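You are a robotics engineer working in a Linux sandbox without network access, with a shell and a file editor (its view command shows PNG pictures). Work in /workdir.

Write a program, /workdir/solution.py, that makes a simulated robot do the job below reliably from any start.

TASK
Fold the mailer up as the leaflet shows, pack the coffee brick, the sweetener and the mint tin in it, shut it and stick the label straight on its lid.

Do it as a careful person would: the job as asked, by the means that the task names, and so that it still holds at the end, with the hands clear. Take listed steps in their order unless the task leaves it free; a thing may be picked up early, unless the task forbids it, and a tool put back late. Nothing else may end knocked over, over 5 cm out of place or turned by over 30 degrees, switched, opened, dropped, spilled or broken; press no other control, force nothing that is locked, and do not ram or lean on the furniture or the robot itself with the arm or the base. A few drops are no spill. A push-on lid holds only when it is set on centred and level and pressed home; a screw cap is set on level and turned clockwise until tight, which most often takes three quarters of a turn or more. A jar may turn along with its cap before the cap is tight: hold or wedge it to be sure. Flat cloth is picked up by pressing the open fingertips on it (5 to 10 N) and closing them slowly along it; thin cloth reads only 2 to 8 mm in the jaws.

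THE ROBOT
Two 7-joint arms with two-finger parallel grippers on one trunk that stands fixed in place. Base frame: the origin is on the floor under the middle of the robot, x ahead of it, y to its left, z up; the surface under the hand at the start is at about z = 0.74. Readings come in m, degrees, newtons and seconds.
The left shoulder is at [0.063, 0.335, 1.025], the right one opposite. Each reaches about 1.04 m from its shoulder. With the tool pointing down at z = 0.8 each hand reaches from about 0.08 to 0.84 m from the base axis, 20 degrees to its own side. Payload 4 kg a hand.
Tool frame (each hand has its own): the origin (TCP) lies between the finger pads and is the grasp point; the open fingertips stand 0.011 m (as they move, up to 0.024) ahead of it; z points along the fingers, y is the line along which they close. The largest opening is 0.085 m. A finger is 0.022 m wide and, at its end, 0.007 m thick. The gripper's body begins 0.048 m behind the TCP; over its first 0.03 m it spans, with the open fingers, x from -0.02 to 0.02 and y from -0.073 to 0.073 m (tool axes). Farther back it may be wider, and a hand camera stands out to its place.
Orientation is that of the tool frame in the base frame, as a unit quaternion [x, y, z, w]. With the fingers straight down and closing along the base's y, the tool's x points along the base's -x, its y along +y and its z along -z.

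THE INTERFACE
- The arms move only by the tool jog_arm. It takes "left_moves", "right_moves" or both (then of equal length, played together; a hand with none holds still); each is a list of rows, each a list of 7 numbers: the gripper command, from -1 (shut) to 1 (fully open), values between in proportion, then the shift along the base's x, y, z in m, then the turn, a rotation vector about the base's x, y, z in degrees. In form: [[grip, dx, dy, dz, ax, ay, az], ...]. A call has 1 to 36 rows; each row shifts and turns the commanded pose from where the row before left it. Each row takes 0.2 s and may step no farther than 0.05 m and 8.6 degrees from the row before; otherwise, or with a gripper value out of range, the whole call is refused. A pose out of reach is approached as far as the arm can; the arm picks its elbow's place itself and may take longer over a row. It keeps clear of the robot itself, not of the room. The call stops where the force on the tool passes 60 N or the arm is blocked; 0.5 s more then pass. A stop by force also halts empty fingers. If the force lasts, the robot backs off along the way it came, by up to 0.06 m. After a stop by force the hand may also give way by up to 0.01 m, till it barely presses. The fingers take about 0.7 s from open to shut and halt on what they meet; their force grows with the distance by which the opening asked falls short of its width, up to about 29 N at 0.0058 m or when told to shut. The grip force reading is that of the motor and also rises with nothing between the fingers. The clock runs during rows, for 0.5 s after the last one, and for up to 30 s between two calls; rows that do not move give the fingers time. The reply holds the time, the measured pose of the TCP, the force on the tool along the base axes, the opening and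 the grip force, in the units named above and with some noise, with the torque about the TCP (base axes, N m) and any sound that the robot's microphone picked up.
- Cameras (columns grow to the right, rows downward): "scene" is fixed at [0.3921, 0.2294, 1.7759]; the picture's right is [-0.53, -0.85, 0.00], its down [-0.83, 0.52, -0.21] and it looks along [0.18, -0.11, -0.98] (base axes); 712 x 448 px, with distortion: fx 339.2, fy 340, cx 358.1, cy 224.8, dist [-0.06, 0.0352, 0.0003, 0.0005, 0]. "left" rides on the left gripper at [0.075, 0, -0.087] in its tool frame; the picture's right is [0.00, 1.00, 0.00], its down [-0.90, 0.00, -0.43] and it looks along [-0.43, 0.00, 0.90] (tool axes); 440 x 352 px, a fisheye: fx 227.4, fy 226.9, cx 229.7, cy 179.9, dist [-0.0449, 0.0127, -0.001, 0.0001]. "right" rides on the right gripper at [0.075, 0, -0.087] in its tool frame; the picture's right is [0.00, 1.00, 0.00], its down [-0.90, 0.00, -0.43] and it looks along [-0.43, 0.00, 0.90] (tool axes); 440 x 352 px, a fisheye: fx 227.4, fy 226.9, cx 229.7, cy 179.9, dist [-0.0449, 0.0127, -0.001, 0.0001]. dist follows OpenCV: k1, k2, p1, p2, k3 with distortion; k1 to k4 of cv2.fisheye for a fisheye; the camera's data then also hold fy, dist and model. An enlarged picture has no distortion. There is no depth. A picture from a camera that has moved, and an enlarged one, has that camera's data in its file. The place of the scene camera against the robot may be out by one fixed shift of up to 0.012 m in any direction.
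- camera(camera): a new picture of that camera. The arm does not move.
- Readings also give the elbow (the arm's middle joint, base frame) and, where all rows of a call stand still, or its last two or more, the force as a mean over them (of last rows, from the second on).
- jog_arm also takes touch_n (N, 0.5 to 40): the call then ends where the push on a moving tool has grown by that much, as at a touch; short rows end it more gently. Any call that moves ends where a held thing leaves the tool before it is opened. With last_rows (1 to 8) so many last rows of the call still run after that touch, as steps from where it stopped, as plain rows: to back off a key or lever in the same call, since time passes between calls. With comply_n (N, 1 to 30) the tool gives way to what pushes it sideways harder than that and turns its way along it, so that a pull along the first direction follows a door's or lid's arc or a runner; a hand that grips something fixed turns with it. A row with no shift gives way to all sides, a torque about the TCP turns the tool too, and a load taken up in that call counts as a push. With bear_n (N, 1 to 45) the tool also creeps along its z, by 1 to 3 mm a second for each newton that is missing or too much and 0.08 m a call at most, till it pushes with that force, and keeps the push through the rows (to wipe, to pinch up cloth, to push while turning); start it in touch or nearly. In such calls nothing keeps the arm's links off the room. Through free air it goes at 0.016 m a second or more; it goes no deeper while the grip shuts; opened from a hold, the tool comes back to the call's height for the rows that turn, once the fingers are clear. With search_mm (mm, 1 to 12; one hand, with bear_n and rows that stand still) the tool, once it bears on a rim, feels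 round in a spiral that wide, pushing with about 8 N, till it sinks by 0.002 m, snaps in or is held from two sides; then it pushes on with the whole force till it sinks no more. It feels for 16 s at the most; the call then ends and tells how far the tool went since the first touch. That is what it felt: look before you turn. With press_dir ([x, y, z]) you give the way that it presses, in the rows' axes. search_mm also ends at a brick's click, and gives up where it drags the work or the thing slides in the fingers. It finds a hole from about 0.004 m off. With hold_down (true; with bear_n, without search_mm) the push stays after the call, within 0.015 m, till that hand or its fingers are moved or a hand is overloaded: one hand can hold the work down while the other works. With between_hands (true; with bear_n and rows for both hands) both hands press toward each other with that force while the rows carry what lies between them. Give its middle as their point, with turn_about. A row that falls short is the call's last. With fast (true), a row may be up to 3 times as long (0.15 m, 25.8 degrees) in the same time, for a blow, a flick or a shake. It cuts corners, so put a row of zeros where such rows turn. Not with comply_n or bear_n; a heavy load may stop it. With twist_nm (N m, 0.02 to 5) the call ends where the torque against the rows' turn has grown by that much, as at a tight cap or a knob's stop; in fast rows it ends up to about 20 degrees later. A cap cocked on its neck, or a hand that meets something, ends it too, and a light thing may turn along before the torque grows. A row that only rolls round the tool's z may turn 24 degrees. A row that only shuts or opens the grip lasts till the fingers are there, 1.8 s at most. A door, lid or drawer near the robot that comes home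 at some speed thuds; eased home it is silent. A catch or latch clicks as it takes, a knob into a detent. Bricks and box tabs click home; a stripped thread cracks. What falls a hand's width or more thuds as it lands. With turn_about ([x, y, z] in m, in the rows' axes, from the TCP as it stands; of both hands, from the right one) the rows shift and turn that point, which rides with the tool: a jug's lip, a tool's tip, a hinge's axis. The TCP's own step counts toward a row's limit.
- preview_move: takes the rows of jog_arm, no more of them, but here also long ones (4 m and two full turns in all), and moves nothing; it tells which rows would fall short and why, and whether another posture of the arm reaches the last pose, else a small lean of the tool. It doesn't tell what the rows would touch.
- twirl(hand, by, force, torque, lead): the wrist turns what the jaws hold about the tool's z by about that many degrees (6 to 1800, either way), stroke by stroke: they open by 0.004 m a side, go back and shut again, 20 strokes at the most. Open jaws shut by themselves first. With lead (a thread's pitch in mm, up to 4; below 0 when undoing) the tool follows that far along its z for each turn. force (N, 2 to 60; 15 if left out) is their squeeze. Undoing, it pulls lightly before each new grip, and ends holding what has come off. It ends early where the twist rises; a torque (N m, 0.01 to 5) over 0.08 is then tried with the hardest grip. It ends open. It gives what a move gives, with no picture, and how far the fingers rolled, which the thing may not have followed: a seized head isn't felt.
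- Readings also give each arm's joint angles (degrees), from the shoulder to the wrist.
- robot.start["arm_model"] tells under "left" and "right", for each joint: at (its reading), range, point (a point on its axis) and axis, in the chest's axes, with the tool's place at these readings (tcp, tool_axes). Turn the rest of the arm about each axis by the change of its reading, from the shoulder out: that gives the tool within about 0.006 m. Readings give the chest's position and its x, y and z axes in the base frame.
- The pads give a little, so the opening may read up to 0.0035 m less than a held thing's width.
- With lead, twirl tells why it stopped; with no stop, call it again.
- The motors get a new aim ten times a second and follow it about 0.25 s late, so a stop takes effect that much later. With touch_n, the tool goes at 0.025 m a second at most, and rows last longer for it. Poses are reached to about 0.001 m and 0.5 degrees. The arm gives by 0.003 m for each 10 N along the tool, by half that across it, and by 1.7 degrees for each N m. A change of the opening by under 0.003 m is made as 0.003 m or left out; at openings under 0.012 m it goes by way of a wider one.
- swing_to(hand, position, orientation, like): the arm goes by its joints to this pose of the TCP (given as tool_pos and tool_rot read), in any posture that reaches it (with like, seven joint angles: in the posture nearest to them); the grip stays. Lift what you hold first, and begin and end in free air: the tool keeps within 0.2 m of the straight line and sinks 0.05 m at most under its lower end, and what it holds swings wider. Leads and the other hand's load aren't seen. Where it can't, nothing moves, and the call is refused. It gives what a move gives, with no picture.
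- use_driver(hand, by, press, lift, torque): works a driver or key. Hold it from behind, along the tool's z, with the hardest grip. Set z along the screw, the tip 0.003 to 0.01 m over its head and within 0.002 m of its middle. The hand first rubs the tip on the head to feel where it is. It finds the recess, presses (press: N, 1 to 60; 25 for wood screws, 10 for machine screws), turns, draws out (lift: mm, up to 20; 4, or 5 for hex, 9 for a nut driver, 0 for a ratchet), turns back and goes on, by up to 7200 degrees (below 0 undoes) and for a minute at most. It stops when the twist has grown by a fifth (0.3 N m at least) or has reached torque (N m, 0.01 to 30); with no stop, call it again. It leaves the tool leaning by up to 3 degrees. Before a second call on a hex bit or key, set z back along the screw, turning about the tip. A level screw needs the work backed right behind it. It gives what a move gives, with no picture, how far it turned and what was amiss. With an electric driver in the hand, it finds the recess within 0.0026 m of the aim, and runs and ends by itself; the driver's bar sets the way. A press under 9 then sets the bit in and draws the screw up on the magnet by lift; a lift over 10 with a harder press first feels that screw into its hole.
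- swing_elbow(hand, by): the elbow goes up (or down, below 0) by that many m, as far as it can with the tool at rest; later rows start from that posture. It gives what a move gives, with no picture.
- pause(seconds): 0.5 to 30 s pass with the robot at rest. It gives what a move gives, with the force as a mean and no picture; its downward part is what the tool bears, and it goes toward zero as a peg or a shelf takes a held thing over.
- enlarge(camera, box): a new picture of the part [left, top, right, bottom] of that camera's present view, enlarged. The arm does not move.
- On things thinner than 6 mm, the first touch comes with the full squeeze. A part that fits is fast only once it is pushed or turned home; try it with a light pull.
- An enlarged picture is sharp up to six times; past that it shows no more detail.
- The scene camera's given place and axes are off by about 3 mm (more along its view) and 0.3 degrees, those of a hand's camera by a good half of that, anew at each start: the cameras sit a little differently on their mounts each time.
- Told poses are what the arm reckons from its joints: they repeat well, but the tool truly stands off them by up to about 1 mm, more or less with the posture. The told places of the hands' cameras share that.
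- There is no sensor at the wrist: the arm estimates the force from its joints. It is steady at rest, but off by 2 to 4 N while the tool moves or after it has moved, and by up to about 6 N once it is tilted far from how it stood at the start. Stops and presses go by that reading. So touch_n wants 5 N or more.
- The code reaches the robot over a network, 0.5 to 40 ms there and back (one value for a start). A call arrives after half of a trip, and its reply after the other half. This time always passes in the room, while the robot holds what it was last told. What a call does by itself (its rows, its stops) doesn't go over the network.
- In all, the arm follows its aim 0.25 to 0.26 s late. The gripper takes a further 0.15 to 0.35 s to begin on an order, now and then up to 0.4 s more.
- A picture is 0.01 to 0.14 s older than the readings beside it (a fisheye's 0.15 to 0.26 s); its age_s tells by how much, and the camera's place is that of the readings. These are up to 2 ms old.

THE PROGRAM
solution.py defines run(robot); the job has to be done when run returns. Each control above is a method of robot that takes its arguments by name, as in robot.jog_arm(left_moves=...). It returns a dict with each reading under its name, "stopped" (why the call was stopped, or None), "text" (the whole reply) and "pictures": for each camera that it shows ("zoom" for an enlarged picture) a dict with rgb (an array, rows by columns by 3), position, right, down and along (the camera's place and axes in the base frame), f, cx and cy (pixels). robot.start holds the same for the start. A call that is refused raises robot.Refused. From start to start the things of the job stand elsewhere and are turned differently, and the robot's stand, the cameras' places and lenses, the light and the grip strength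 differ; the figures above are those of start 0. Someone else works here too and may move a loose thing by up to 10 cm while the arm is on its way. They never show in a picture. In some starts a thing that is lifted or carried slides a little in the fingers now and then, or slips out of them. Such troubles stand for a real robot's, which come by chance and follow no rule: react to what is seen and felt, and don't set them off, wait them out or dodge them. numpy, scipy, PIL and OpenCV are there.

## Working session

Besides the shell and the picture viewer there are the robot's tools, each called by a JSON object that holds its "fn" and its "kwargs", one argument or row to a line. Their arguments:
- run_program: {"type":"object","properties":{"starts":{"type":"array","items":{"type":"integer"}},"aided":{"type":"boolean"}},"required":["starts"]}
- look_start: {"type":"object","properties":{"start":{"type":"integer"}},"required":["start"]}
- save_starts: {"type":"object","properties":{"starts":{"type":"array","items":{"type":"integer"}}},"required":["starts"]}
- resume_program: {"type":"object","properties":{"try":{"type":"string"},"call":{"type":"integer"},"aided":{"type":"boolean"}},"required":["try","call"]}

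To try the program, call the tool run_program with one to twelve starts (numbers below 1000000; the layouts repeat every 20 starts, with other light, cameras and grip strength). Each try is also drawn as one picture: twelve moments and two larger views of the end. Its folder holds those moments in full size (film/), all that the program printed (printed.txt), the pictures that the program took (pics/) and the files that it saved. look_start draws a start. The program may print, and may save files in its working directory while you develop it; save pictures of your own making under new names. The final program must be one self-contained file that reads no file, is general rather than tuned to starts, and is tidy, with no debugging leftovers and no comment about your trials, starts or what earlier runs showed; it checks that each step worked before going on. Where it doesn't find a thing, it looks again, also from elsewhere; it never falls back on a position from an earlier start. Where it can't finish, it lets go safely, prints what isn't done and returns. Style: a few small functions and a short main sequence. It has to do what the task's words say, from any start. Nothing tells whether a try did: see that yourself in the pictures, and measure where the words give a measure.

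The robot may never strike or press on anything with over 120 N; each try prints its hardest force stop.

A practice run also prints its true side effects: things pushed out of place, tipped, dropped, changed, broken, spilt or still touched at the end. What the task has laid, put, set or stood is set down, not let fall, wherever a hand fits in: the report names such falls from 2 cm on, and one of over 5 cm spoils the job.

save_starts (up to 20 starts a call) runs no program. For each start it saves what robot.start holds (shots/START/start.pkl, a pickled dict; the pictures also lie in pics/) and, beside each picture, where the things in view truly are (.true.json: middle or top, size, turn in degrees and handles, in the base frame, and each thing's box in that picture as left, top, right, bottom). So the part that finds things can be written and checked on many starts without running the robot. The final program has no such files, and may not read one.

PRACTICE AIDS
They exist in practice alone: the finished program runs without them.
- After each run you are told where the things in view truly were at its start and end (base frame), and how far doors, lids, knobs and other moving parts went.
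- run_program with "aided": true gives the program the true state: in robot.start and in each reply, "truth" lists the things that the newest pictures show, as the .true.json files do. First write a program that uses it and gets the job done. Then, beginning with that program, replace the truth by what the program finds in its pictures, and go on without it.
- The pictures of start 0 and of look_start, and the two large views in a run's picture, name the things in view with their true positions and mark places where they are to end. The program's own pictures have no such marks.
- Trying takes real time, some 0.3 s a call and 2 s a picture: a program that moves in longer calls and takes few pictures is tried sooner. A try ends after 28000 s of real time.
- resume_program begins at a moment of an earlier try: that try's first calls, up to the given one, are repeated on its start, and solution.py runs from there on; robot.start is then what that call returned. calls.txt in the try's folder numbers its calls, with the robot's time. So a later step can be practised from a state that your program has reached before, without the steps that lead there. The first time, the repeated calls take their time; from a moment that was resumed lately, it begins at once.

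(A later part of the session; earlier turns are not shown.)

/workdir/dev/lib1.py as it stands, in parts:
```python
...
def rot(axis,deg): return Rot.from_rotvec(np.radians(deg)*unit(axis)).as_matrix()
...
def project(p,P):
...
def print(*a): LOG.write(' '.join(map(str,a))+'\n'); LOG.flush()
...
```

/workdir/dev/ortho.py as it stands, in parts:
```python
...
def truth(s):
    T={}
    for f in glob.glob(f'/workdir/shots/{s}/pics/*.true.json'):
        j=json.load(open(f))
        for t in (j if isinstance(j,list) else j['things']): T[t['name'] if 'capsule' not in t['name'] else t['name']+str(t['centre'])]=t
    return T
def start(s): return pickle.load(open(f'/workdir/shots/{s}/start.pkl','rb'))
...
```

{"fn": "run_program", "kwargs": {
  "starts": [3,11,6,8,9,0,13,19],
  "aided": true
}}

```text
start 3: the program ran to its end; ended at 21 s after 8 calls; force stops 0; side effects: parcel label is still touched; picture: runs/081_start3/film.png
truly, at the start (base frame, m): mailer middle [0.381, 0.104, 0.741], turned -130.0 degrees; coffee brick middle [0.311, 0.345, 0.751], turned 108.0 degrees; mailer inside top [0.384, 0.102, 0.743], turned -130.0 degrees; sweetener middle [0.412, 0.373, 0.75], turned -45.0 degrees; mint tin middle [0.686, 0.294, 0.75], turned -86.0 degrees; label middle [0.481, -0.273, 0.815], turned -75.0 degrees; mailer right back ear middle [0.374, -0.059, 0.741], turned to 0.0 degrees (shut 90.0, open 0.0); mailer right outer wall middle [0.292, -0.001, 0.741], turned to 0.0 degrees (shut 90.0, open 0.0); mailer left inner wall middle [0.518, 0.268, 0.741], turned to 0.0 degrees (shut 90.0, open 0.0); mailer right wall top middle [0.268, -0.03, 0.741], turned to 0.0 degrees (shut 90.0, open 0.0); mailer back wall middle [0.458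, 0.039, 0.741], turned to -0.0 degrees (shut 90.0, open 0.0); mailer right lid wing middle [0.459, -0.116, 0.741], turned to 0.0 degrees (shut 90.0, open 0.0); mailer left wall top middle [0.494, 0.239, 0.741], turned to 0.0 degrees (shut 90.0, open 0.0); mailer right inner wall middle [0.244, -0.059, 0.741], turned to 0.0 degrees (shut 90.0, open 0.0); mailer left front ear middle [0.388, 0.268, 0.741], turned to -0.0 degrees (shut 90.0, open 0.0); mailer lid middle [0.534, -0.025, 0.741], turned to -0.0 degrees (shut 90.0, open 0.0)
truly, at the end (base frame, m): mailer middle [0.381, 0.104, 0.741], turned -130.0 degrees; coffee brick middle [0.311, 0.345, 0.751], turned 108.0 degrees; mailer inside top [0.384, 0.102, 0.743], turned -130.0 degrees; sweetener middle [0.412, 0.373, 0.75], turned -45.0 degrees; mint tin middle [0.686, 0.294, 0.75], turned -86.0 degrees; label middle [0.477, -0.276, 0.885], turned -70.0 degrees; label feeder middle [0.516, -0.264, 0.777], turned -75.0 degrees; green coffee capsule middle [0.43, -0.42, 0.762], turned -23.0 degrees; purple coffee capsule middle [0.345, -0.42, 0.762], turned -90.0 degrees; pod tier middle [0.56, -0.45, 0.755], turned -90.0 degrees; purple coffee capsule middle [0.43, -0.505, 0.762], turned 4.0 degrees; green coffee capsule middle [0.345, -0.505, 0.762], turned 71.0 degrees; mailer right lid wing middle [0.459, -0.116, 0.741], turned to 0.0 degrees (shut 90.0, open 0.0); spacer sleeve middle [0.355, -0.59, 0.756], turned -90.0 degrees; mailer right back ear middle [0.374, -0.059, 0.741], turned to 0.0 degrees (shut 90.0, open 0.0); mailer tuck flap middle [0.608, -0.086, 0.741], turned to -0.0 degrees (shut 90.0, open 0.0)
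truly, parts that move: mailer right back ear turns from 90 (shut) to 0 (open) degrees: 0 at the start, 0 to 0 on the way, 0 at the end; mailer right outer wall turns from 90 (shut) to 0 (open) degrees: 0 at the start, 0 to 0 on the way, 0 at the end; mailer left inner wall turns from 90 (shut) to 0 (open) degrees: 0 at the start, 0 to 0 on the way, 0 at the end; mailer right wall top turns from 90 (shut) to 0 (open) degrees: 0 at the start, 0 to 0 on the way, 0 at the end; mailer back wall turns from 90 (shut) to 0 (open) degrees: -0 at the start, -0 to -0 on the way, -0 at the end; mailer right lid wing turns from 90 (shut) to 0 (open) degrees: 0 at the start, 0 to 0 on the way, 0 at the end; mailer left wall top turns from 90 (shut) to 0 (open) degrees: 0 at the start, 0 to 0 on the way, 0 at the end; mailer right inner wall turns from 90 (shut) to 0 (open) degrees: 0 at the start, 0 to 0 on the way, 0 at the end

start 11: the program ran to its end; ended at 21 s after 8 calls; force stops 0; side effects: parcel label is still touched; picture: runs/081_start11/film.png
truly, at the start (base frame, m): mailer middle [0.423, -0.017, 0.741], turned -101.0 degrees; coffee brick middle [0.761, 0.093, 0.751], turned 120.0 degrees; mailer inside top [0.427, -0.018, 0.743], turned -101.0 degrees; sweetener middle [0.578, 0.277, 0.75], turned 146.0 degrees; mint tin middle [0.627, 0.154, 0.75], turned -29.0 degrees; label middle [0.38, -0.428, 0.815], turned -95.0 degrees; mailer left inner wall middle [0.465, 0.192, 0.741], turned to 0.0 degrees (shut 90.0, open 0.0); mailer left wall top middle [0.458, 0.156, 0.741], turned to 0.0 degrees (shut 90.0, open 0.0); mailer left outer wall middle [0.45, 0.119, 0.741], turned to 0.0 degrees (shut 90.0, open 0.0); mailer left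 back ear middle [0.547, 0.091, 0.741], turned to 0.0 degrees (shut 90.0, open 0.0); mailer left front ear middle [0.351, 0.13, 0.741], turned to -0.0 degrees (shut 90.0, open 0.0); mailer left lid wing middle [0.644, 0.06, 0.741], turned to 0.0 degrees (shut 90.0, open 0.0); mailer right outer wall middle [0.397, -0.152, 0.741], turned to 0.0 degrees (shut 90.0, open 0.0); mailer right back ear middle [0.496, -0.164, 0.741], turned to 0.0 degrees (shut 90.0, open 0.0); mailer right wall top middle [0.389, -0.189, 0.741], turned to 0.0 degrees (shut 90.0, open 0.0); mailer right inner wall middle [0.382, -0.226, 0.741], turned to 0.0 degrees (shut 90.0, open 0.0)
truly, at the end (base frame, m): mailer middle [0.423, -0.017, 0.741], turned -101.0 degrees; coffee brick middle [0.761, 0.093, 0.751], turned 120.0 degrees; mailer inside top [0.427, -0.018, 0.743], turned -101.0 degrees; sweetener middle [0.578, 0.277, 0.75], turned 146.0 degrees; mint tin middle [0.627, 0.154, 0.75], turned -29.0 degrees; label middle [0.374, -0.427, 0.884], turned -90.0 degrees; label feeder middle [0.415, -0.431, 0.777], turned -95.0 degrees; purple coffee capsule middle [0.395, -0.57, 0.762], turned -90.0 degrees; green coffee capsule middle [0.48, -0.57, 0.762], turned -23.0 degrees; green coffee capsule middle [0.395, -0.655, 0.762], turned 71.0 degrees; purple coffee capsule middle [0.48, -0.655, 0.762], turned 4.0 degrees; mailer left inner wall middle [0.465, 0.192, 0.741], turned to 0.0 degrees (shut 90.0, open 0.0); mailer left wall top middle [0.458, 0.156, 0.741], turned to 0.0 degrees (shut 90.0, open 0.0); mailer left outer wall middle [0.45, 0.119, 0.741], turned to 0.0 degrees (shut 90.0, open 0.0); mailer left back ear middle [0.547, 0.091, 0.741], turned to 0.0 degrees (shut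 90.0, open 0.0); mailer right inner wall middle [0.382, -0.226, 0.741], turned to 0.0 degrees (shut 90.0, open 0.0)
truly, parts that move: mailer left inner wall turns from 90 (shut) to 0 (open) degrees: 0 at the start, 0 to 0 on the way, 0 at the end; mailer left wall top turns from 90 (shut) to 0 (open) degrees: 0 at the start, 0 to 0 on the way, 0 at the end; mailer left outer wall turns from 90 (shut) to 0 (open) degrees: 0 at the start, 0 to 0 on the way, 0 at the end; mailer left back ear turns from 90 (shut) to 0 (open) degrees: 0 at the start, 0 to 0 on the way, 0 at the end; mailer left front ear turns from 90 (shut) to 0 (open) degrees: -0 at the start, -0 to -0 on the way, -0 at the end; mailer left lid wing turns from 90 (shut) to 0 (open) degrees: 0 at the start, 0 to 0 on the way, 0 at the end; mailer right outer wall turns from 90 (shut) to 0 (open) degrees: 0 at the start, 0 to 0 on the way, 0 at the end; mailer right back ear turns from 90 (shut) to 0 (open) degrees: 0 at the start, 0 to 0 on the way, 0 at the end

start 6: the program ran to its end; ended at 15 s after 8 calls; force stops 0; side effects: parcel label is still touched; picture: runs/081_start6/film.png
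truly, at the start (base frame, m): mailer middle [0.575, 0.086, 0.741], turned -95.0 degrees; coffee brick middle [0.444, 0.364, 0.751], turned -23.0 degrees; mailer inside top [0.579, 0.086, 0.743], turned -95.0 degrees; sweetener middle [0.741, 0.302, 0.75], turned -155.0 degrees; mint tin middle [0.841, 0.356, 0.75], turned -6.0 degrees; label middle [0.677, -0.259, 0.815], turned -128.0 degrees; mailer right front ear middle [0.465, -0.035, 0.741], turned to -0.0 degrees (shut 90.0, open 0.0); mailer right wall top middle [0.56, -0.089, 0.741], turned to 0.0 degrees (shut 90.0, open 0.0); mailer right outer wall middle [0.563, -0.051, 0.741], turned to 0.0 degrees (shut 90.0, open 0.0); mailer right inner wall middle [0.557, -0.126, 0.741], turned to 0.0 degrees (shut 90.0, open 0.0); mailer left front ear middle [0.487, 0.224, 0.741], turned to -0.0 degrees (shut 90.0, open 0.0); mailer left inner wall middle [0.593, 0.299, 0.741], turned to 0.0 degrees (shut 90.0, open 0.0); mailer left wall top middle [0.59, 0.262, 0.741], turned to 0.0 degrees (shut 90.0, open 0.0); mailer front wall middle [0.475, 0.095, 0.741], turned to 0.0 degrees (shut 90.0, open 0.0); mailer left outer wall middle [0.587, 0.224, 0.741], turned to 0.0 degrees (shut 90.0, open 0.0); mailer right back ear middle [0.663, -0.051, 0.741], turned to 0.0 degrees (shut 90.0, open 0.0)
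truly, at the end (base frame, m): mailer middle [0.575, 0.086, 0.741], turned -95.0 degrees; coffee brick middle [0.444, 0.364, 0.751], turned -23.0 degrees; mailer inside top [0.579, 0.086, 0.743], turned -95.0 degrees; sweetener middle [0.741, 0.302, 0.75], turned -155.0 degrees; mint tin middle [0.841, 0.356, 0.75], turned -6.0 degrees; label middle [0.674, -0.256, 0.885], turned -123.0 degrees; label feeder middle [0.706, -0.281, 0.777], turned -128.0 degrees; green coffee capsule middle [0.58, -0.42, 0.762], turned -23.0 degrees; mailer right inner wall middle [0.557, -0.126, 0.741], turned to 0.0 degrees (shut 90.0, open 0.0); purple coffee capsule middle [0.495, -0.42, 0.762], turned -90.0 degrees; pod tier middle [0.71, -0.45, 0.755], turned -90.0 degrees; mailer right wall top middle [0.56, -0.089, 0.741], turned to 0.0 degrees (shut 90.0, open 0.0); purple coffee capsule middle [0.58, -0.505, 0.762], turned 4.0 degrees; mailer right back ear middle [0.663, -0.051, 0.741], turned to 0.0 degrees (shut 90.0, open 0.0); mailer right outer wall middle [0.563, -0.051, 0.741], turned to 0.0 degrees (shut 90.0, open 0.0); green coffee capsule middle [0.495, -0.505, 0.762], turned 71.0 degrees
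truly, parts that move: mailer right front ear turns from 90 (shut) to 0 (open) degrees: -0 at the start, -0 to -0 on the way, -0 at the end; mailer right wall top turns from 90 (shut) to 0 (open) degrees: 0 at the start, 0 to 0 on the way, 0 at the end; mailer right outer wall turns from 90 (shut) to 0 (open) degrees: 0 at the start, 0 to 0 on the way, 0 at the end; mailer right inner wall turns from 90 (shut) to 0 (open) degrees: 0 at the start, 0 to 0 on the way, 0 at the end; mailer left front ear turns from 90 (shut) to 0 (open) degrees: -0 at the start, -0 to -0 on the way, -0 at the end; mailer left inner wall turns from 90 (shut) to 0 (open) degrees: 0 at the start, 0 to 0 on the way, 0 at the end; mailer left wall top turns from 90 (shut) to 0 (open) degrees: 0 at the start, 0 to 0 on the way, 0 at the end; mailer front wall turns from 90 (shut) to 0 (open) degrees: 0 at the start, 0 to 0 on the way, 0 at the end

start 8: the program ran to its end; ended at 23 s after 8 calls; force stops 0; side effects: parcel label is still touched; picture: runs/081_start8/film.png
truly, at the start (base frame, m): mailer middle [0.387, -0.024, 0.741], turned -74.0 degrees; coffee brick middle [0.286, 0.326, 0.751], turned 3.0 degrees; mailer inside top [0.391, -0.022, 0.743], turned -74.0 degrees; sweetener middle [0.56, 0.247, 0.75], turned 91.0 degrees; mint tin middle [0.665, 0.208, 0.75], turned 42.0 degrees; label middle [0.471, -0.395, 0.815], turned -66.0 degrees; mailer left lid wing middle [0.548, 0.146, 0.741], turned to 0.0 degrees (shut 90.0, open 0.0); mailer left back ear middle [0.447, 0.129, 0.741], turned to 0.0 degrees (shut 90.0, open 0.0); mailer right outer wall middle [0.426, -0.156, 0.741], turned to 0.0 degrees (shut 90.0, open 0.0); mailer left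 inner wall middle [0.328, 0.181, 0.741], turned to 0.0 degrees (shut 90.0, open 0.0); mailer right wall top middle [0.437, -0.192, 0.741], turned to 0.0 degrees (shut 90.0, open 0.0); mailer left wall top middle [0.338, 0.145, 0.741], turned to 0.0 degrees (shut 90.0, open 0.0); mailer right inner wall middle [0.447, -0.228, 0.741], turned to 0.0 degrees (shut 90.0, open 0.0); mailer right back ear middle [0.519, -0.12, 0.741], turned to 0.0 degrees (shut 90.0, open 0.0); mailer left outer wall middle [0.349, 0.109, 0.741], turned to 0.0 degrees (shut 90.0, open 0.0); mailer right front ear middle [0.328, -0.176, 0.741], turned to -0.0 degrees (shut 90.0, open 0.0)
truly, at the end (base frame, m): mailer middle [0.387, -0.024, 0.741], turned -74.0 degrees; coffee brick middle [0.286, 0.326, 0.751], turned 3.0 degrees; mailer inside top [0.391, -0.022, 0.743], turned -74.0 degrees; sweetener middle [0.56, 0.247, 0.75], turned 91.0 degrees; mint tin middle [0.665, 0.208, 0.75], turned 42.0 degrees; label middle [0.468, -0.399, 0.884], turned -61.0 degrees; label feeder middle [0.503, -0.38, 0.777], turned -66.0 degrees; green coffee capsule middle [0.43, -0.52, 0.762], turned -23.0 degrees; purple coffee capsule middle [0.345, -0.52, 0.762], turned -90.0 degrees; purple coffee capsule middle [0.43, -0.605, 0.762], turned 4.0 degrees; pod tier middle [0.56, -0.55, 0.755], turned -90.0 degrees; green coffee capsule middle [0.345, -0.605, 0.762], turned 71.0 degrees; mailer right inner wall middle [0.447, -0.228, 0.741], turned to 0.0 degrees (shut 90.0, open 0.0); mailer left lid wing middle [0.548, 0.146, 0.741], turned to 0.0 degrees (shut 90.0, open 0.0); mailer left back ear middle [0.447, 0.129, 0.741], turned to 0.0 degrees (shut 90.0, open 0.0); mailer right wall top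 middle [0.437, -0.192, 0.741], turned to 0.0 degrees (shut 90.0, open 0.0)
truly, parts that move: mailer left lid wing turns from 90 (shut) to 0 (open) degrees: 0 at the start, 0 to 0 on the way, 0 at the end; mailer left back ear turns from 90 (shut) to 0 (open) degrees: 0 at the start, 0 to 0 on the way, 0 at the end; mailer right outer wall turns from 90 (shut) to 0 (open) degrees: 0 at the start, 0 to 0 on the way, 0 at the end; mailer left inner wall turns from 90 (shut) to 0 (open) degrees: 0 at the start, 0 to 0 on the way, 0 at the end; mailer right wall top turns from 90 (shut) to 0 (open) degrees: 0 at the start, 0 to 0 on the way, 0 at the end; mailer left wall top turns from 90 (shut) to 0 (open) degrees: 0 at the start, 0 to 0 on the way, 0 at the end; mailer right inner wall turns from 90 (shut) to 0 (open) degrees: 0 at the start, 0 to 0 on the way, 0 at the end; mailer right back ear turns from 90 (shut) to 0 (open) degrees: 0 at the start, 0 to 0 on the way, 0 at the end

start 9: the program crashed; ended at 0 s after 1 calls; force stops 0; side effects: none; picture: runs/081_start9/film.png
truly, at the start (base frame, m): mailer middle [0.504, -0.138, 0.741], turned 14.0 degrees; coffee brick middle [0.359, 0.243, 0.751], turned 22.0 degrees; mailer inside top [0.503, -0.134, 0.743], turned 14.0 degrees; sweetener middle [0.535, 0.238, 0.75], turned 179.0 degrees; mint tin middle [0.664, 0.228, 0.75], turned -2.0 degrees; label middle [0.649, -0.33, 0.815], turned -128.0 degrees; mailer tuck flap middle [0.432, 0.149, 0.741], turned to -0.0 degrees (shut 90.0, open 0.0); mailer front wall middle [0.529, -0.236, 0.741], turned to 0.0 degrees (shut 90.0, open 0.0); mailer right lid wing middle [0.57, 0.086, 0.741], turned to 0.0 degrees (shut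 90.0, open 0.0); mailer left front ear middle [0.402, -0.267, 0.741], turned to -0.0 degrees (shut 90.0, open 0.0); mailer lid middle [0.456, 0.056, 0.741], turned to 0.0 degrees (shut 90.0, open 0.0); mailer left outer wall middle [0.37, -0.172, 0.741], turned to 0.0 degrees (shut 90.0, open 0.0); mailer right front ear middle [0.655, -0.203, 0.741], turned to -0.0 degrees (shut 90.0, open 0.0); mailer left wall top middle [0.334, -0.181, 0.741], turned to 0.0 degrees (shut 90.0, open 0.0); mailer back wall middle [0.48, -0.04, 0.741], turned to -0.0 degrees (shut 90.0, open 0.0); mailer right outer wall middle [0.638, -0.105, 0.741], turned to 0.0 degrees (shut 90.0, open 0.0)
truly, at the end (base frame, m): mailer middle [0.504, -0.138, 0.741], turned 14.0 degrees; coffee brick middle [0.359, 0.243, 0.751], turned 22.0 degrees; mailer inside top [0.503, -0.134, 0.743], turned 14.0 degrees; sweetener middle [0.535, 0.238, 0.75], turned 179.0 degrees; mint tin middle [0.664, 0.228, 0.75], turned -2.0 degrees; label middle [0.649, -0.33, 0.815], turned -128.0 degrees; mailer tuck flap middle [0.432, 0.149, 0.741], turned to -0.0 degrees (shut 90.0, open 0.0); mailer front wall middle [0.529, -0.236, 0.741], turned to 0.0 degrees (shut 90.0, open 0.0); mailer right lid wing middle [0.57, 0.086, 0.741], turned to 0.0 degrees (shut 90.0, open 0.0); mailer left front ear middle [0.402, -0.267, 0.741], turned to -0.0 degrees (shut 90.0, open 0.0); mailer lid middle [0.456, 0.056, 0.741], turned to 0.0 degrees (shut 90.0, open 0.0); mailer left outer wall middle [0.37, -0.172, 0.741], turned to 0.0 degrees (shut 90.0, open 0.0); mailer right front ear middle [0.655, -0.203, 0.741], turned to -0.0 degrees (shut 90.0, open 0.0); mailer left wall top middle [0.334, -0.181, 0.741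], turned to 0.0 degrees (shut 90.0, open 0.0); mailer back wall middle [0.48, -0.04, 0.741], turned to -0.0 degrees (shut 90.0, open 0.0); mailer right outer wall middle [0.638, -0.105, 0.741], turned to 0.0 degrees (shut 90.0, open 0.0)
truly, parts that move: mailer tuck flap turns from 90 (shut) to 0 (open) degrees: -0 at the start, -0 to -0 on the way, -0 at the end; mailer front wall turns from 90 (shut) to 0 (open) degrees: 0 at the start, 0 to 0 on the way, 0 at the end; mailer right lid wing turns from 90 (shut) to 0 (open) degrees: 0 at the start, 0 to 0 on the way, 0 at the end; mailer left front ear turns from 90 (shut) to 0 (open) degrees: -0 at the start, -0 to -0 on the way, -0 at the end; mailer lid turns from 90 (shut) to 0 (open) degrees: 0 at the start, 0 to 0 on the way, 0 at the end; mailer left outer wall turns from 90 (shut) to 0 (open) degrees: 0 at the start, 0 to 0 on the way, 0 at the end; mailer right front ear turns from 90 (shut) to 0 (open) degrees: -0 at the start, -0 to -0 on the way, -0 at the end; mailer left wall top turns from 90 (shut) to 0 (open) degrees: 0 at the start, 0 to 0 on the way, 0 at the end
Traceback (most recent call last):
  File "solution.py", line 136, in run
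    try: main(Bot(robot))
         ~~~~^^^^^^^^^^^^
  File "solution.py", line 266, in main
    w=at(50,3); b.swing(h,np.add(w[:3],(0,0,60)),w[3],op)
                ~~~~~~~^^^^^^^^^^^^^^^^^^^^^^^^^^^^^^^^^^
  File "solution.py", line 124, in swing
    r=s.note(s.r.swing_to(hand=h,position=list(map(float,t)),orientation=list(map(float,Rot.from_matrix(R).as_quat())),like=like or [float(j1),40,j3,85,0,55,float(j7)]))
             ~~~~~~~~~~~~^^^^^^^^^^^^^^^^^^^^^^^^^^^^^^^^^^^^^^^^^^^^^^^^^^^^^^^^^^^^^^^^^^^^^^^^^^^^^^^^^^^^^^^^^^^^^^^^^^^^^^^^^^^^^^^^^^^^^^^^^^^^^^^^^^^^^^^^^^^^^^^
Refused: it found no way there; nothing moved

start 0: the program ran to its end; ended at 15 s after 8 calls; force stops 0; side effects: parcel label is still touched; picture: runs/081_start0/film.png
truly, at the start (base frame, m): mailer middle [0.476, 0.004, 0.741], turned -96.0 degrees; coffee brick middle [0.489, 0.33, 0.751], turned -136.0 degrees; mailer inside top [0.48, 0.003, 0.743], turned -96.0 degrees; sweetener middle [0.625, 0.252, 0.75], turned -131.0 degrees; mint tin middle [0.842, 0.275, 0.75], turned -68.0 degrees; label middle [0.725, -0.242, 0.815], turned -113.0 degrees; mailer right wall top middle [0.458, -0.171, 0.741], turned to 0.0 degrees (shut 90.0, open 0.0); mailer right back ear middle [0.562, -0.136, 0.741], turned to 0.0 degrees (shut 90.0, open 0.0); mailer right outer wall middle [0.462, -0.134, 0.741], turned to 0.0 degrees (shut 90.0, open 0.0); mailer right inner wall middle [0.454, -0.208, 0.741], turned to 0.0 degrees (shut 90.0, open 0.0); mailer left inner wall middle [0.499, 0.216, 0.741], turned to 0.0 degrees (shut 90.0, open 0.0); mailer right lid wing middle [0.664, -0.135, 0.741], turned to 0.0 degrees (shut 90.0, open 0.0); mailer left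 wall top middle [0.495, 0.178, 0.741], turned to 0.0 degrees (shut 90.0, open 0.0); mailer right front ear middle [0.363, -0.115, 0.741], turned to -0.0 degrees (shut 90.0, open 0.0); mailer back wall middle [0.577, -0.007, 0.741], turned to -0.0 degrees (shut 90.0, open 0.0); mailer left outer wall middle [0.491, 0.141, 0.741], turned to 0.0 degrees (shut 90.0, open 0.0)
truly, at the end (base frame, m): mailer middle [0.476, 0.004, 0.741], turned -96.0 degrees; coffee brick middle [0.489, 0.33, 0.751], turned -136.0 degrees; mailer inside top [0.48, 0.003, 0.743], turned -96.0 degrees; sweetener middle [0.625, 0.252, 0.75], turned -131.0 degrees; mint tin middle [0.842, 0.275, 0.75], turned -68.0 degrees; label middle [0.719, -0.241, 0.884], turned -108.0 degrees; label feeder middle [0.757, -0.256, 0.777], turned -112.0 degrees; mailer right lid wing middle [0.664, -0.135, 0.741], turned to 0.0 degrees (shut 90.0, open 0.0); mailer right back ear middle [0.562, -0.136, 0.741], turned to 0.0 degrees (shut 90.0, open 0.0); mailer right inner wall middle [0.454, -0.208, 0.741], turned to 0.0 degrees (shut 90.0, open 0.0); pod tier middle [0.71, -0.5, 0.755], turned -90.0 degrees; mailer right wall top middle [0.458, -0.171, 0.741], turned to 0.0 degrees (shut 90.0, open 0.0); mailer left inner wall middle [0.499, 0.216, 0.741], turned to 0.0 degrees (shut 90.0, open 0.0); mailer lid middle [0.676, -0.018, 0.741], turned to -0.0 degrees (shut 90.0, open 0.0); mailer right outer wall middle [0.462, -0.134, 0.741], turned to 0.0 degrees (shut 90.0, open 0.0); mailer tuck flap middle [0.771, -0.028, 0.741], turned to -0.0 degrees (shut 90.0, open 0.0)
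truly, parts that move: mailer right wall top turns from 90 (shut) to 0 (open) degrees: 0 at the start, 0 to 0 on the way, 0 at the end; mailer right back ear turns from 90 (shut) to 0 (open) degrees: 0 at the start, 0 to 0 on the way, 0 at the end; mailer right outer wall turns from 90 (shut) to 0 (open) degrees: 0 at the start, 0 to 0 on the way, 0 at the end; mailer right inner wall turns from 90 (shut) to 0 (open) degrees: 0 at the start, 0 to 0 on the way, 0 at the end; mailer left inner wall turns from 90 (shut) to 0 (open) degrees: 0 at the start, 0 to 0 on the way, 0 at the end; mailer right lid wing turns from 90 (shut) to 0 (open) degrees: 0 at the start, 0 to 0 on the way, 0 at the end; mailer left wall top turns from 90 (shut) to 0 (open) degrees: 0 at the start, 0 to 0 on the way, 0 at the end; mailer right front ear turns from 90 (shut) to 0 (open) degrees: -0 at the start, -0 to -0 on the way, -0 at the end

start 13: the program ran to its end; ended at 22 s after 8 calls; force stops 0; side effects: parcel label is still touched; picture: runs/081_start13/film.png
truly, at the start (base frame, m): mailer middle [0.376, 0.137, 0.741], turned -121.0 degrees; coffee brick middle [0.3, 0.373, 0.751], turned -34.0 degrees; mailer inside top [0.38, 0.135, 0.743], turned -121.0 degrees; sweetener middle [0.622, 0.334, 0.75], turned 10.0 degrees; mint tin middle [0.608, 0.255, 0.75], turned -82.0 degrees; label middle [0.518, -0.302, 0.815], turned -65.0 degrees; mailer right back ear middle [0.394, -0.026, 0.741], turned to 0.0 degrees (shut 90.0, open 0.0); mailer right wall top middle [0.285, -0.013, 0.741], turned to 0.0 degrees (shut 90.0, open 0.0); mailer right outer wall middle [0.305, 0.019, 0.741], turned to 0.0 degrees (shut 90.0, open 0.0); mailer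 right inner wall middle [0.266, -0.045, 0.741], turned to 0.0 degrees (shut 90.0, open 0.0); mailer right lid wing middle [0.487, -0.069, 0.741], turned to 0.0 degrees (shut 90.0, open 0.0); mailer left inner wall middle [0.487, 0.319, 0.741], turned to 0.0 degrees (shut 90.0, open 0.0); mailer back wall middle [0.463, 0.084, 0.741], turned to -0.0 degrees (shut 90.0, open 0.0); mailer left wall top middle [0.468, 0.287, 0.741], turned to 0.0 degrees (shut 90.0, open 0.0); mailer left front ear middle [0.359, 0.3, 0.741], turned to -0.0 degrees (shut 90.0, open 0.0); mailer lid middle [0.548, 0.033, 0.741], turned to -0.0 degrees (shut 90.0, open 0.0)
truly, at the end (base frame, m): mailer middle [0.376, 0.137, 0.741], turned -121.0 degrees; coffee brick middle [0.3, 0.373, 0.751], turned -34.0 degrees; mailer inside top [0.38, 0.135, 0.743], turned -121.0 degrees; sweetener middle [0.622, 0.334, 0.75], turned 10.0 degrees; mint tin middle [0.608, 0.255, 0.75], turned -82.0 degrees; label middle [0.514, -0.305, 0.884], turned -60.0 degrees; label feeder middle [0.55, -0.287, 0.777], turned -65.0 degrees; green coffee capsule middle [0.43, -0.42, 0.762], turned -23.0 degrees; pod tier middle [0.56, -0.45, 0.755], turned -90.0 degrees; purple coffee capsule middle [0.43, -0.505, 0.762], turned 4.0 degrees; purple coffee capsule middle [0.345, -0.42, 0.762], turned -90.0 degrees; green coffee capsule middle [0.345, -0.505, 0.762], turned 71.0 degrees; pod tower base middle [0.495, -0.625, 0.799], turned -90.0 degrees; spacer sleeve middle [0.355, -0.59, 0.756], turned -90.0 degrees; mailer right lid wing middle [0.487, -0.069, 0.741], turned to 0.0 degrees (shut 90.0, open 0.0); mailer left inner wall middle [0.487, 0.319, 0.741], turned to 0.0 degrees (shut 90.0, open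 0.0)
truly, parts that move: mailer right back ear turns from 90 (shut) to 0 (open) degrees: 0 at the start, 0 to 0 on the way, 0 at the end; mailer right wall top turns from 90 (shut) to 0 (open) degrees: 0 at the start, 0 to 0 on the way, 0 at the end; mailer right outer wall turns from 90 (shut) to 0 (open) degrees: 0 at the start, 0 to 0 on the way, 0 at the end; mailer right inner wall turns from 90 (shut) to 0 (open) degrees: 0 at the start, 0 to 0 on the way, 0 at the end; mailer right lid wing turns from 90 (shut) to 0 (open) degrees: 0 at the start, 0 to 0 on the way, 0 at the end; mailer left inner wall turns from 90 (shut) to 0 (open) degrees: 0 at the start, 0 to 0 on the way, 0 at the end; mailer back wall turns from 90 (shut) to 0 (open) degrees: -0 at the start, -0 to -0 on the way, -0 at the end; mailer left wall top turns from 90 (shut) to 0 (open) degrees: 0 at the start, 0 to 0 on the way, 0 at the end

start 19: the program ran to its end; ended at 13 s after 8 calls; force stops 0; side effects: parcel label is still touched; picture: runs/081_start19/film.png
truly, at the start (base frame, m): mailer middle [0.343, -0.124, 0.741], turned -95.0 degrees; coffee brick middle [0.522, 0.119, 0.751], turned -60.0 degrees; mailer inside top [0.347, -0.125, 0.743], turned -95.0 degrees; sweetener middle [0.657, 0.214, 0.75], turned 158.0 degrees; mint tin middle [0.663, 0.088, 0.75], turned -65.0 degrees; label middle [0.447, -0.452, 0.815], turned -77.0 degrees; label feeder middle [0.482, -0.444, 0.777], turned -77.0 degrees; mailer right lid wing middle [0.534, -0.259, 0.741], turned to 0.0 degrees (shut 90.0, open 0.0); mailer right back ear middle [0.431, -0.263, 0.741], turned to 0.0 degrees (shut 90.0, open 0.0); mailer right inner wall middle [0.325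, -0.337, 0.741], turned to 0.0 degrees (shut 90.0, open 0.0); mailer right wall top middle [0.328, -0.3, 0.741], turned to 0.0 degrees (shut 90.0, open 0.0); mailer right outer wall middle [0.331, -0.262, 0.741], turned to 0.0 degrees (shut 90.0, open 0.0); mailer lid middle [0.543, -0.142, 0.741], turned to -0.0 degrees (shut 90.0, open 0.0); green coffee capsule middle [0.43, -0.57, 0.762], turned -23.0 degrees; mailer back wall middle [0.444, -0.133, 0.741], turned to -0.0 degrees (shut 90.0, open 0.0); mailer tuck flap middle [0.638, -0.15, 0.741], turned to -0.0 degrees (shut 90.0, open 0.0)
truly, at the end (base frame, m): mailer middle [0.343, -0.124, 0.741], turned -95.0 degrees; coffee brick middle [0.522, 0.119, 0.751], turned -60.0 degrees; mailer inside top [0.347, -0.125, 0.743], turned -95.0 degrees; sweetener middle [0.657, 0.214, 0.75], turned 158.0 degrees; mint tin middle [0.663, 0.088, 0.75], turned -65.0 degrees; label middle [0.443, -0.454, 0.885], turned -72.0 degrees; label feeder middle [0.482, -0.444, 0.777], turned -77.0 degrees; green coffee capsule middle [0.43, -0.57, 0.762], turned -23.0 degrees; purple coffee capsule middle [0.345, -0.57, 0.762], turned -90.0 degrees; purple coffee capsule middle [0.43, -0.655, 0.762], turned 4.0 degrees; green coffee capsule middle [0.345, -0.655, 0.762], turned 71.0 degrees; pod tier middle [0.56, -0.6, 0.755], turned -90.0 degrees; mailer right inner wall middle [0.325, -0.337, 0.741], turned to 0.0 degrees (shut 90.0, open 0.0); mailer right wall top middle [0.328, -0.3, 0.741], turned to 0.0 degrees (shut 90.0, open 0.0); spacer sleeve middle [0.355, -0.74, 0.756], turned -90.0 degrees; mailer right back ear middle [0.431, -0.263, 0.741], turned to 0.0 degrees (shut 90.0, open 0.0)
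truly, parts that move: mailer right lid wing turns from 90 (shut) to 0 (open) degrees: 0 at the start, 0 to 0 on the way, 0 at the end; mailer right back ear turns from 90 (shut) to 0 (open) degrees: 0 at the start, 0 to 0 on the way, 0 at the end; mailer right inner wall turns from 90 (shut) to 0 (open) degrees: 0 at the start, 0 to 0 on the way, 0 at the end; mailer right wall top turns from 90 (shut) to 0 (open) degrees: 0 at the start, 0 to 0 on the way, 0 at the end; mailer right outer wall turns from 90 (shut) to 0 (open) degrees: 0 at the start, 0 to 0 on the way, 0 at the end; mailer lid turns from 90 (shut) to 0 (open) degrees: -0 at the start, -0 to -0 on the way, -0 at the end; mailer back wall turns from 90 (shut) to 0 (open) degrees: -0 at the start, -0 to -0 on the way, -0 at the end; mailer tuck flap turns from 90 (shut) to 0 (open) degrees: -0 at the start, -0 to -0 on the way, -0 at the end
```

```bash
cd /workdir; for s in 3 11 6 8 9 0 13 19; do echo == $s; cut -c1-200 runs/081_start$s/log.txt; done
```

```text
== 3
25 -45 27
   swing right [-71.3, 52.5, -29.9, 124.5, -54.7, 55.5, -127.9]
in t=17.2 tip 26,-28,85 F -3,-1,-1 o42.3 0.1 label 0,0,75 -75.0 0 [0.814, 0.816] 0,36,37
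lift t=19.2 tip 27,-31,95 F -4,0,-2 o0.3 24.3 label 1,-1,89 -75.0 13 [0.815, 0.842] 0,36,37
up t=21.0 tip 27,-22,170 F -3,-0,-2 o0.3 24.7 label 2,-5,145 -70.0 52 [0.845, 0.925] 0,36,37
== 11
18 -45 27
   swing right [-110.4, 58.7, -30.5, 126.7, -38.2, 59.0, -122.2]
in t=17.4 tip 26,-30,83 F 2,-2,1 o36.1 0.1 label 0,0,75 -95.0 0 [0.814, 0.816] -0,35,37
lift t=19.4 tip 27,-34,93 F 2,-1,2 o0.4 27.7 label 0,-2,87 -95.0 12 [0.815, 0.838] -0,35,37
up t=21.1 tip 27,-22,170 F 1,-0,1 o0.4 28.5 label -0,-6,144 -90.0 53 [0.844, 0.925] -0,35,37
== 6
35 -45 27
   swing right [-15.0, 42.0, -25.3, 141.2, 0.6, -65.4, 81.9]
in t=11.1 tip 28,-27,86 F 0,-3,-3 o52.1 0.0 label 0,0,75 -128.0 0 [0.814, 0.816] -0,36,37
lift t=13.4 tip 27,-27,98 F -0,-2,-4 o0.4 35.2 label -2,5,91 -128.0 15 [0.815, 0.847] -0,36,37
up t=15.1 tip 27,-22,170 F 0,-2,-4 o0.4 35.4 label -0,-4,145 -123.0 52 [0.846, 0.925] -0,36,37
== 8
30 -45 30
   swing right [-66.7, 53.6, -17.5, 95.1, -38.3, 83.2, -145.3]
in t=18.7 tip 29,-28,85 F -1,-1,-2 o48.4 0.0 label 0,0,75 -66.0 0 [0.814, 0.816] -1,35,37
lift t=20.9 tip 30,-29,96 F -1,0,-3 o0.4 28.7 label 0,0,90 -66.0 13 [0.815, 0.845] -1,35,37
up t=22.7 tip 30,-22,170 F -1,-2,-2 o0.4 30.0 label 2,-4,144 -61.0 52 [0.844, 0.924] -1,35,37
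== 9
25 -45 23
== 0
30 -35 27
   swing right [-23.8, 45.1, -33.0, 131.9, 4.4, -53.8, 95.8]
in t=10.7 tip 28,-28,85 F 1,-0,3 o47.9 0.0 label 0,0,75 -113.0 0 [0.814, 0.816] -0,36,37
lift t=13.2 tip 27,-29,96 F 2,1,1 o0.3 21.5 label -1,2,90 -112.0 13 [0.815, 0.844] 0,35,37
up t=14.9 tip 27,-23,170 F 2,-0,0 o0.3 21.6 label 1,-6,144 -108.0 52 [0.844, 0.923] 0,35,37
== 13
30 -45 27
   swing right [-59.6, 52.4, -24.0, 103.2, -44.7, 70.6, -146.8]
in t=18.3 tip 27,-28,85 F 3,-2,-2 o48.4 0.1 label 0,0,75 -65.0 0 [0.814, 0.816] -0,35,37
lift t=20.5 tip 27,-29,96 F 4,-1,-2 o0.3 22.5 label -1,0,90 -65.0 13 [0.815, 0.845] -0,35,37
up t=22.2 tip 27,-22,170 F 3,-0,-2 o0.3 22.2 label 1,-5,144 -60.0 52 [0.844, 0.925] -0,35,37
== 19
25 -45 30
   swing right [-80.2, 55.1, -19.3, 99.7, -39.3, 80.8, -138.8]
in t=9.3 tip 30,-29,84 F 1,-1,3 o43.2 0.1 label 0,0,75 -77.0 0 [0.814, 0.816] 0,36,37
lift t=11.3 tip 31,-30,95 F 3,-1,2 o0.4 34.8 label 1,-1,89 -77.0 13 [0.815, 0.842] 0,36,37
up t=13.1 tip 30,-22,171 F 3,1,1 o0.4 34.5 label 1,-4,145 -72.0 52 [0.845, 0.925] 0,36,37
```

```bash
cd /workdir; cat > dev/col.py <<'E'
import sys; sys.path.insert(0,'dev')
from ortho import *
def samp(p,P):
    uv=project(p,P).astype(np.float32); ok=(uv[:,0]>2)&(uv[:,0]<p['rgb'].shape[1]-3)&(uv[:,1]>2)&(uv[:,1]<p['rgb'].shape[0]-3)&((P-p['position'])@np.array(p['along'])>0.05)
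    return np.asarray(p['rgb'])[uv[ok,1].round().astype(int),uv[ok,0].round().astype(int)].astype(float)
rng=np.random.default_rng(0)
for s in range(20):
    st=start(s); T=truth(s); m=T['mailer']; R=rot(Z,m['yaw'])
    card=np.array([*m['centre'][:2],0.742])+(np.c_[rng.uniform(-90,90,400),rng.uniform(-120,320,400),np.zeros(400)]/1000)@R.T
    tab=np.c_[rng.uniform(.4,.75,1500),rng.uniform(-.5,.3,1500),np.full(1500,.74)]
    o='%2d'%s
    for c in ('scene','left','right'):
        p=st['pictures'][c]; a=samp(p,card); t=samp(p,tab); L=lambda v:np.log((v[:,0]+8)/(v[:,2]+8))
        a=a[L(a)>0.25]; t=t[L(t)<-0.12]
        f=lambda v:'%3d,%3d,%3d %5.2f %5.2f %5.2f'%(*np.median(v,0),*np.percentile(L(v),[5,50,95])) if len(v)>10 else ' '*29
        o+=' | '+f(a)+' ; '+f(t)
    print(o)
ims=[np.hstack([np.asarray(start(s)['pictures'][c]['rgb']) for c in ('left','right')]) for s in (0,4,8,12,16,19)]
Image.fromarray(np.vstack([np.hstack(ims[i:i+2]) for i in (0,2,4)])).save('/tmp/a.png')
print({k:(v if k!='rgb' else v.shape) for k,v in start(0)['pictures']['left'].items()}); print(open('runs/053_start2/pics/428_zoom.json').read()); print(Image.open('runs/053_start2/pics/428_zoom.png').size); print(list(start(0).keys()))
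E
python3 dev/col.py
```

```text
 0 | 182,147,104  0.41  0.53  0.56 ; 129,147,165 -0.26 -0.23 -0.16 | 191,148, 97  0.49  0.64  0.69 ;                               | 201,171,119  0.35  0.50  0.54 ; 144,158,169 -0.19 -0.14 -0.12
 1 | 209,184,141  0.34  0.37  0.42 ; 107,126,143 -0.32 -0.26 -0.17 | 210,196,157  0.25  0.27  0.30 ; 144,176,194 -0.32 -0.26 -0.19 | 197,188,150  0.25  0.27  0.28 ; 137,172,190 -0.40 -0.30 -0.18
 2 | 224,201,157  0.30  0.34  0.38 ; 145,163,182 -0.24 -0.20 -0.13 |                               ; 153,176,190 -0.28 -0.17 -0.13 |                               ; 150,168,179 -0.25 -0.17 -0.12
 3 | 200,174,134  0.28  0.38  0.41 ; 129,149,174 -0.32 -0.29 -0.18 | 219,204,165  0.26  0.27  0.30 ; 156,190,214 -0.34 -0.27 -0.18 | 187,172,141  0.25  0.27  0.30 ; 132,158,176 -0.34 -0.23 -0.14
 4 | 170,145,110  0.36  0.41  0.45 ; 110,132,155 -0.37 -0.34 -0.16 | 139,129, 99  0.25  0.32  0.36 ; 100,126,149 -0.44 -0.39 -0.24 | 211,157,106  0.29  0.63  0.72 ;                              
 5 | 191,163,121  0.36  0.43  0.47 ; 126,147,169 -0.31 -0.27 -0.16 | 223,201,155  0.26  0.35  0.39 ; 152,179,201 -0.30 -0.25 -0.15 | 209,194,150  0.26  0.32  0.36 ; 144,175,199 -0.35 -0.29 -0.15
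 6 | 177,145,104  0.42  0.50  0.58 ; 119,133,151 -0.24 -0.22 -0.15 | 234,216,170  0.27  0.31  0.49 ; 165,193,211 -0.27 -0.23 -0.15 | 203,185,143  0.27  0.33  0.49 ; 144,165,179 -0.26 -0.20 -0.14
 7 | 188,162,121  0.34  0.42  0.46 ; 127,150,171 -0.32 -0.28 -0.16 | 198,179,136  0.27  0.36  0.41 ; 139,166,182 -0.30 -0.25 -0.16 | 220,200,153  0.26  0.35  0.41 ; 157,187,208 -0.32 -0.26 -0.15
 8 | 254,243,182  0.25  0.32  0.56 ; 165,178,198 -0.20 -0.17 -0.13 | 170,152,117  0.27  0.35  0.39 ; 133,160,180 -0.34 -0.28 -0.20 | 177,158,124  0.26  0.33  0.37 ; 139,164,184 -0.32 -0.25 -0.17
 9 | 197,177,138  0.30  0.34  0.37 ; 106,121,139 -0.30 -0.26 -0.18 | 211,197,160  0.25  0.26  0.28 ; 131,154,174 -0.31 -0.26 -0.15 | 210,194,159  0.25  0.26  0.30 ; 144,168,187 -0.30 -0.24 -0.16
10 | 194,171,127  0.36  0.40  0.46 ; 106,126,141 -0.32 -0.28 -0.19 | 208,191,149  0.26  0.32  0.38 ; 123,146,165 -0.31 -0.27 -0.14 | 189,176,137  0.25  0.30  0.35 ; 118,143,168 -0.36 -0.31 -0.17
11 | 180,151,111  0.42  0.46  0.51 ;  98,111,125 -0.27 -0.24 -0.17 | 216,196,146  0.34  0.37  0.43 ; 142,163,185 -0.27 -0.24 -0.17 | 191,173,131  0.32  0.37  0.44 ; 133,153,172 -0.25 -0.22 -0.17
12 | 223,187,133  0.44  0.49  0.61 ; 126,138,150 -0.20 -0.16 -0.13 | 191,176,135  0.28  0.34  0.51 ; 110,126,137 -0.24 -0.20 -0.13 | 193,173,127  0.27  0.40  0.45 ; 132,152,170 -0.30 -0.23 -0.15
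13 | 158,132, 98  0.35  0.44  0.46 ;  91,110,128 -0.35 -0.32 -0.16 | 200,163,116  0.38  0.51  0.56 ; 124,138,154 -0.24 -0.19 -0.14 | 192,166,123  0.28  0.42  0.48 ; 121,140,163 -0.31 -0.27 -0.16
14 | 174,142,103  0.40  0.49  0.54 ; 126,144,165 -0.29 -0.25 -0.16 | 179,159,120  0.27  0.38  0.48 ; 134,153,169 -0.27 -0.22 -0.14 | 207,188,141  0.27  0.37  0.44 ; 163,189,207 -0.30 -0.23 -0.16
15 | 182,155,108  0.46  0.50  0.58 ; 107,124,134 -0.23 -0.20 -0.15 | 197,171,118  0.45  0.48  0.62 ; 127,142,150 -0.17 -0.15 -0.13 | 210,183,127  0.44  0.48  0.59 ; 135,151,158 -0.16 -0.14 -0.12
16 | 179,163,125  0.31  0.34  0.38 ; 112,133,156 -0.35 -0.31 -0.18 | 209,193,158  0.25  0.27  0.33 ; 145,172,189 -0.29 -0.22 -0.13 | 206,192,157  0.25  0.26  0.34 ; 145,169,186 -0.32 -0.22 -0.13
17 | 192,164,122  0.37  0.43  0.52 ; 120,136,154 -0.28 -0.24 -0.17 | 211,195,152  0.25  0.31  0.39 ; 152,181,200 -0.31 -0.26 -0.16 | 196,175,135  0.26  0.35  0.47 ; 136,155,167 -0.25 -0.19 -0.13
18 | 192,166,122  0.38  0.43  0.51 ; 117,131,146 -0.25 -0.21 -0.15 | 206,187,153  0.26  0.29  0.39 ; 133,151,168 -0.25 -0.22 -0.13 | 208,195,158  0.25  0.27  0.37 ; 150,176,193 -0.29 -0.22 -0.13
19 | 186,159,118  0.39  0.44  0.48 ; 112,128,144 -0.27 -0.24 -0.15 | 199,181,141  0.28  0.33  0.38 ; 129,150,171 -0.28 -0.24 -0.15 | 222,199,149  0.34  0.38  0.43 ; 135,156,176 -0.27 -0.24 -0.16
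{'position': array([0.4, 0.4, 1.1]), 'right': array([-0.,  1.,  0.]), 'down': array([ 0.9, -0. ,  0.4]), 'along': array([ 0.4,  0. , -0.9]), 'f': 227.4, 'cx': 229.7, 'cy': 179.9, 'fy': 226.9, 'dist': array([-0.,  0., -0.,  0.]), 'model': 'fisheye', 'age_s': 0.205, 'rgb': (352, 440, 3)}
{"position": [0.3528, -0.2119, 1.8026], "right": [0.8704, -0.4924, 0.0], "down": [-0.4721, -0.8345, -0.2842], "along": [0.1399, 0.2474, -0.9588], "f": 1522.4, "cx": 328.4, "cy": 174.1, "age_s": 0.049}
(712, 449)
['stopped', 'text', 'clock', 'left_tool_pos', 'left_tool_rot', 'left_contact_force', 'left_wrist_torque', 'left_opening', 'left_finger_force', 'left_joint angles', 'left_elbow', 'right_tool_pos', 'right_tool_rot', 'right_contact_force', 'right_wrist_torque', 'right_opening', 'right_finger_force', 'right_joint angles', 'right_elbow', 'chest position', 'chest axes', 'pictures', 'arm_model']
```

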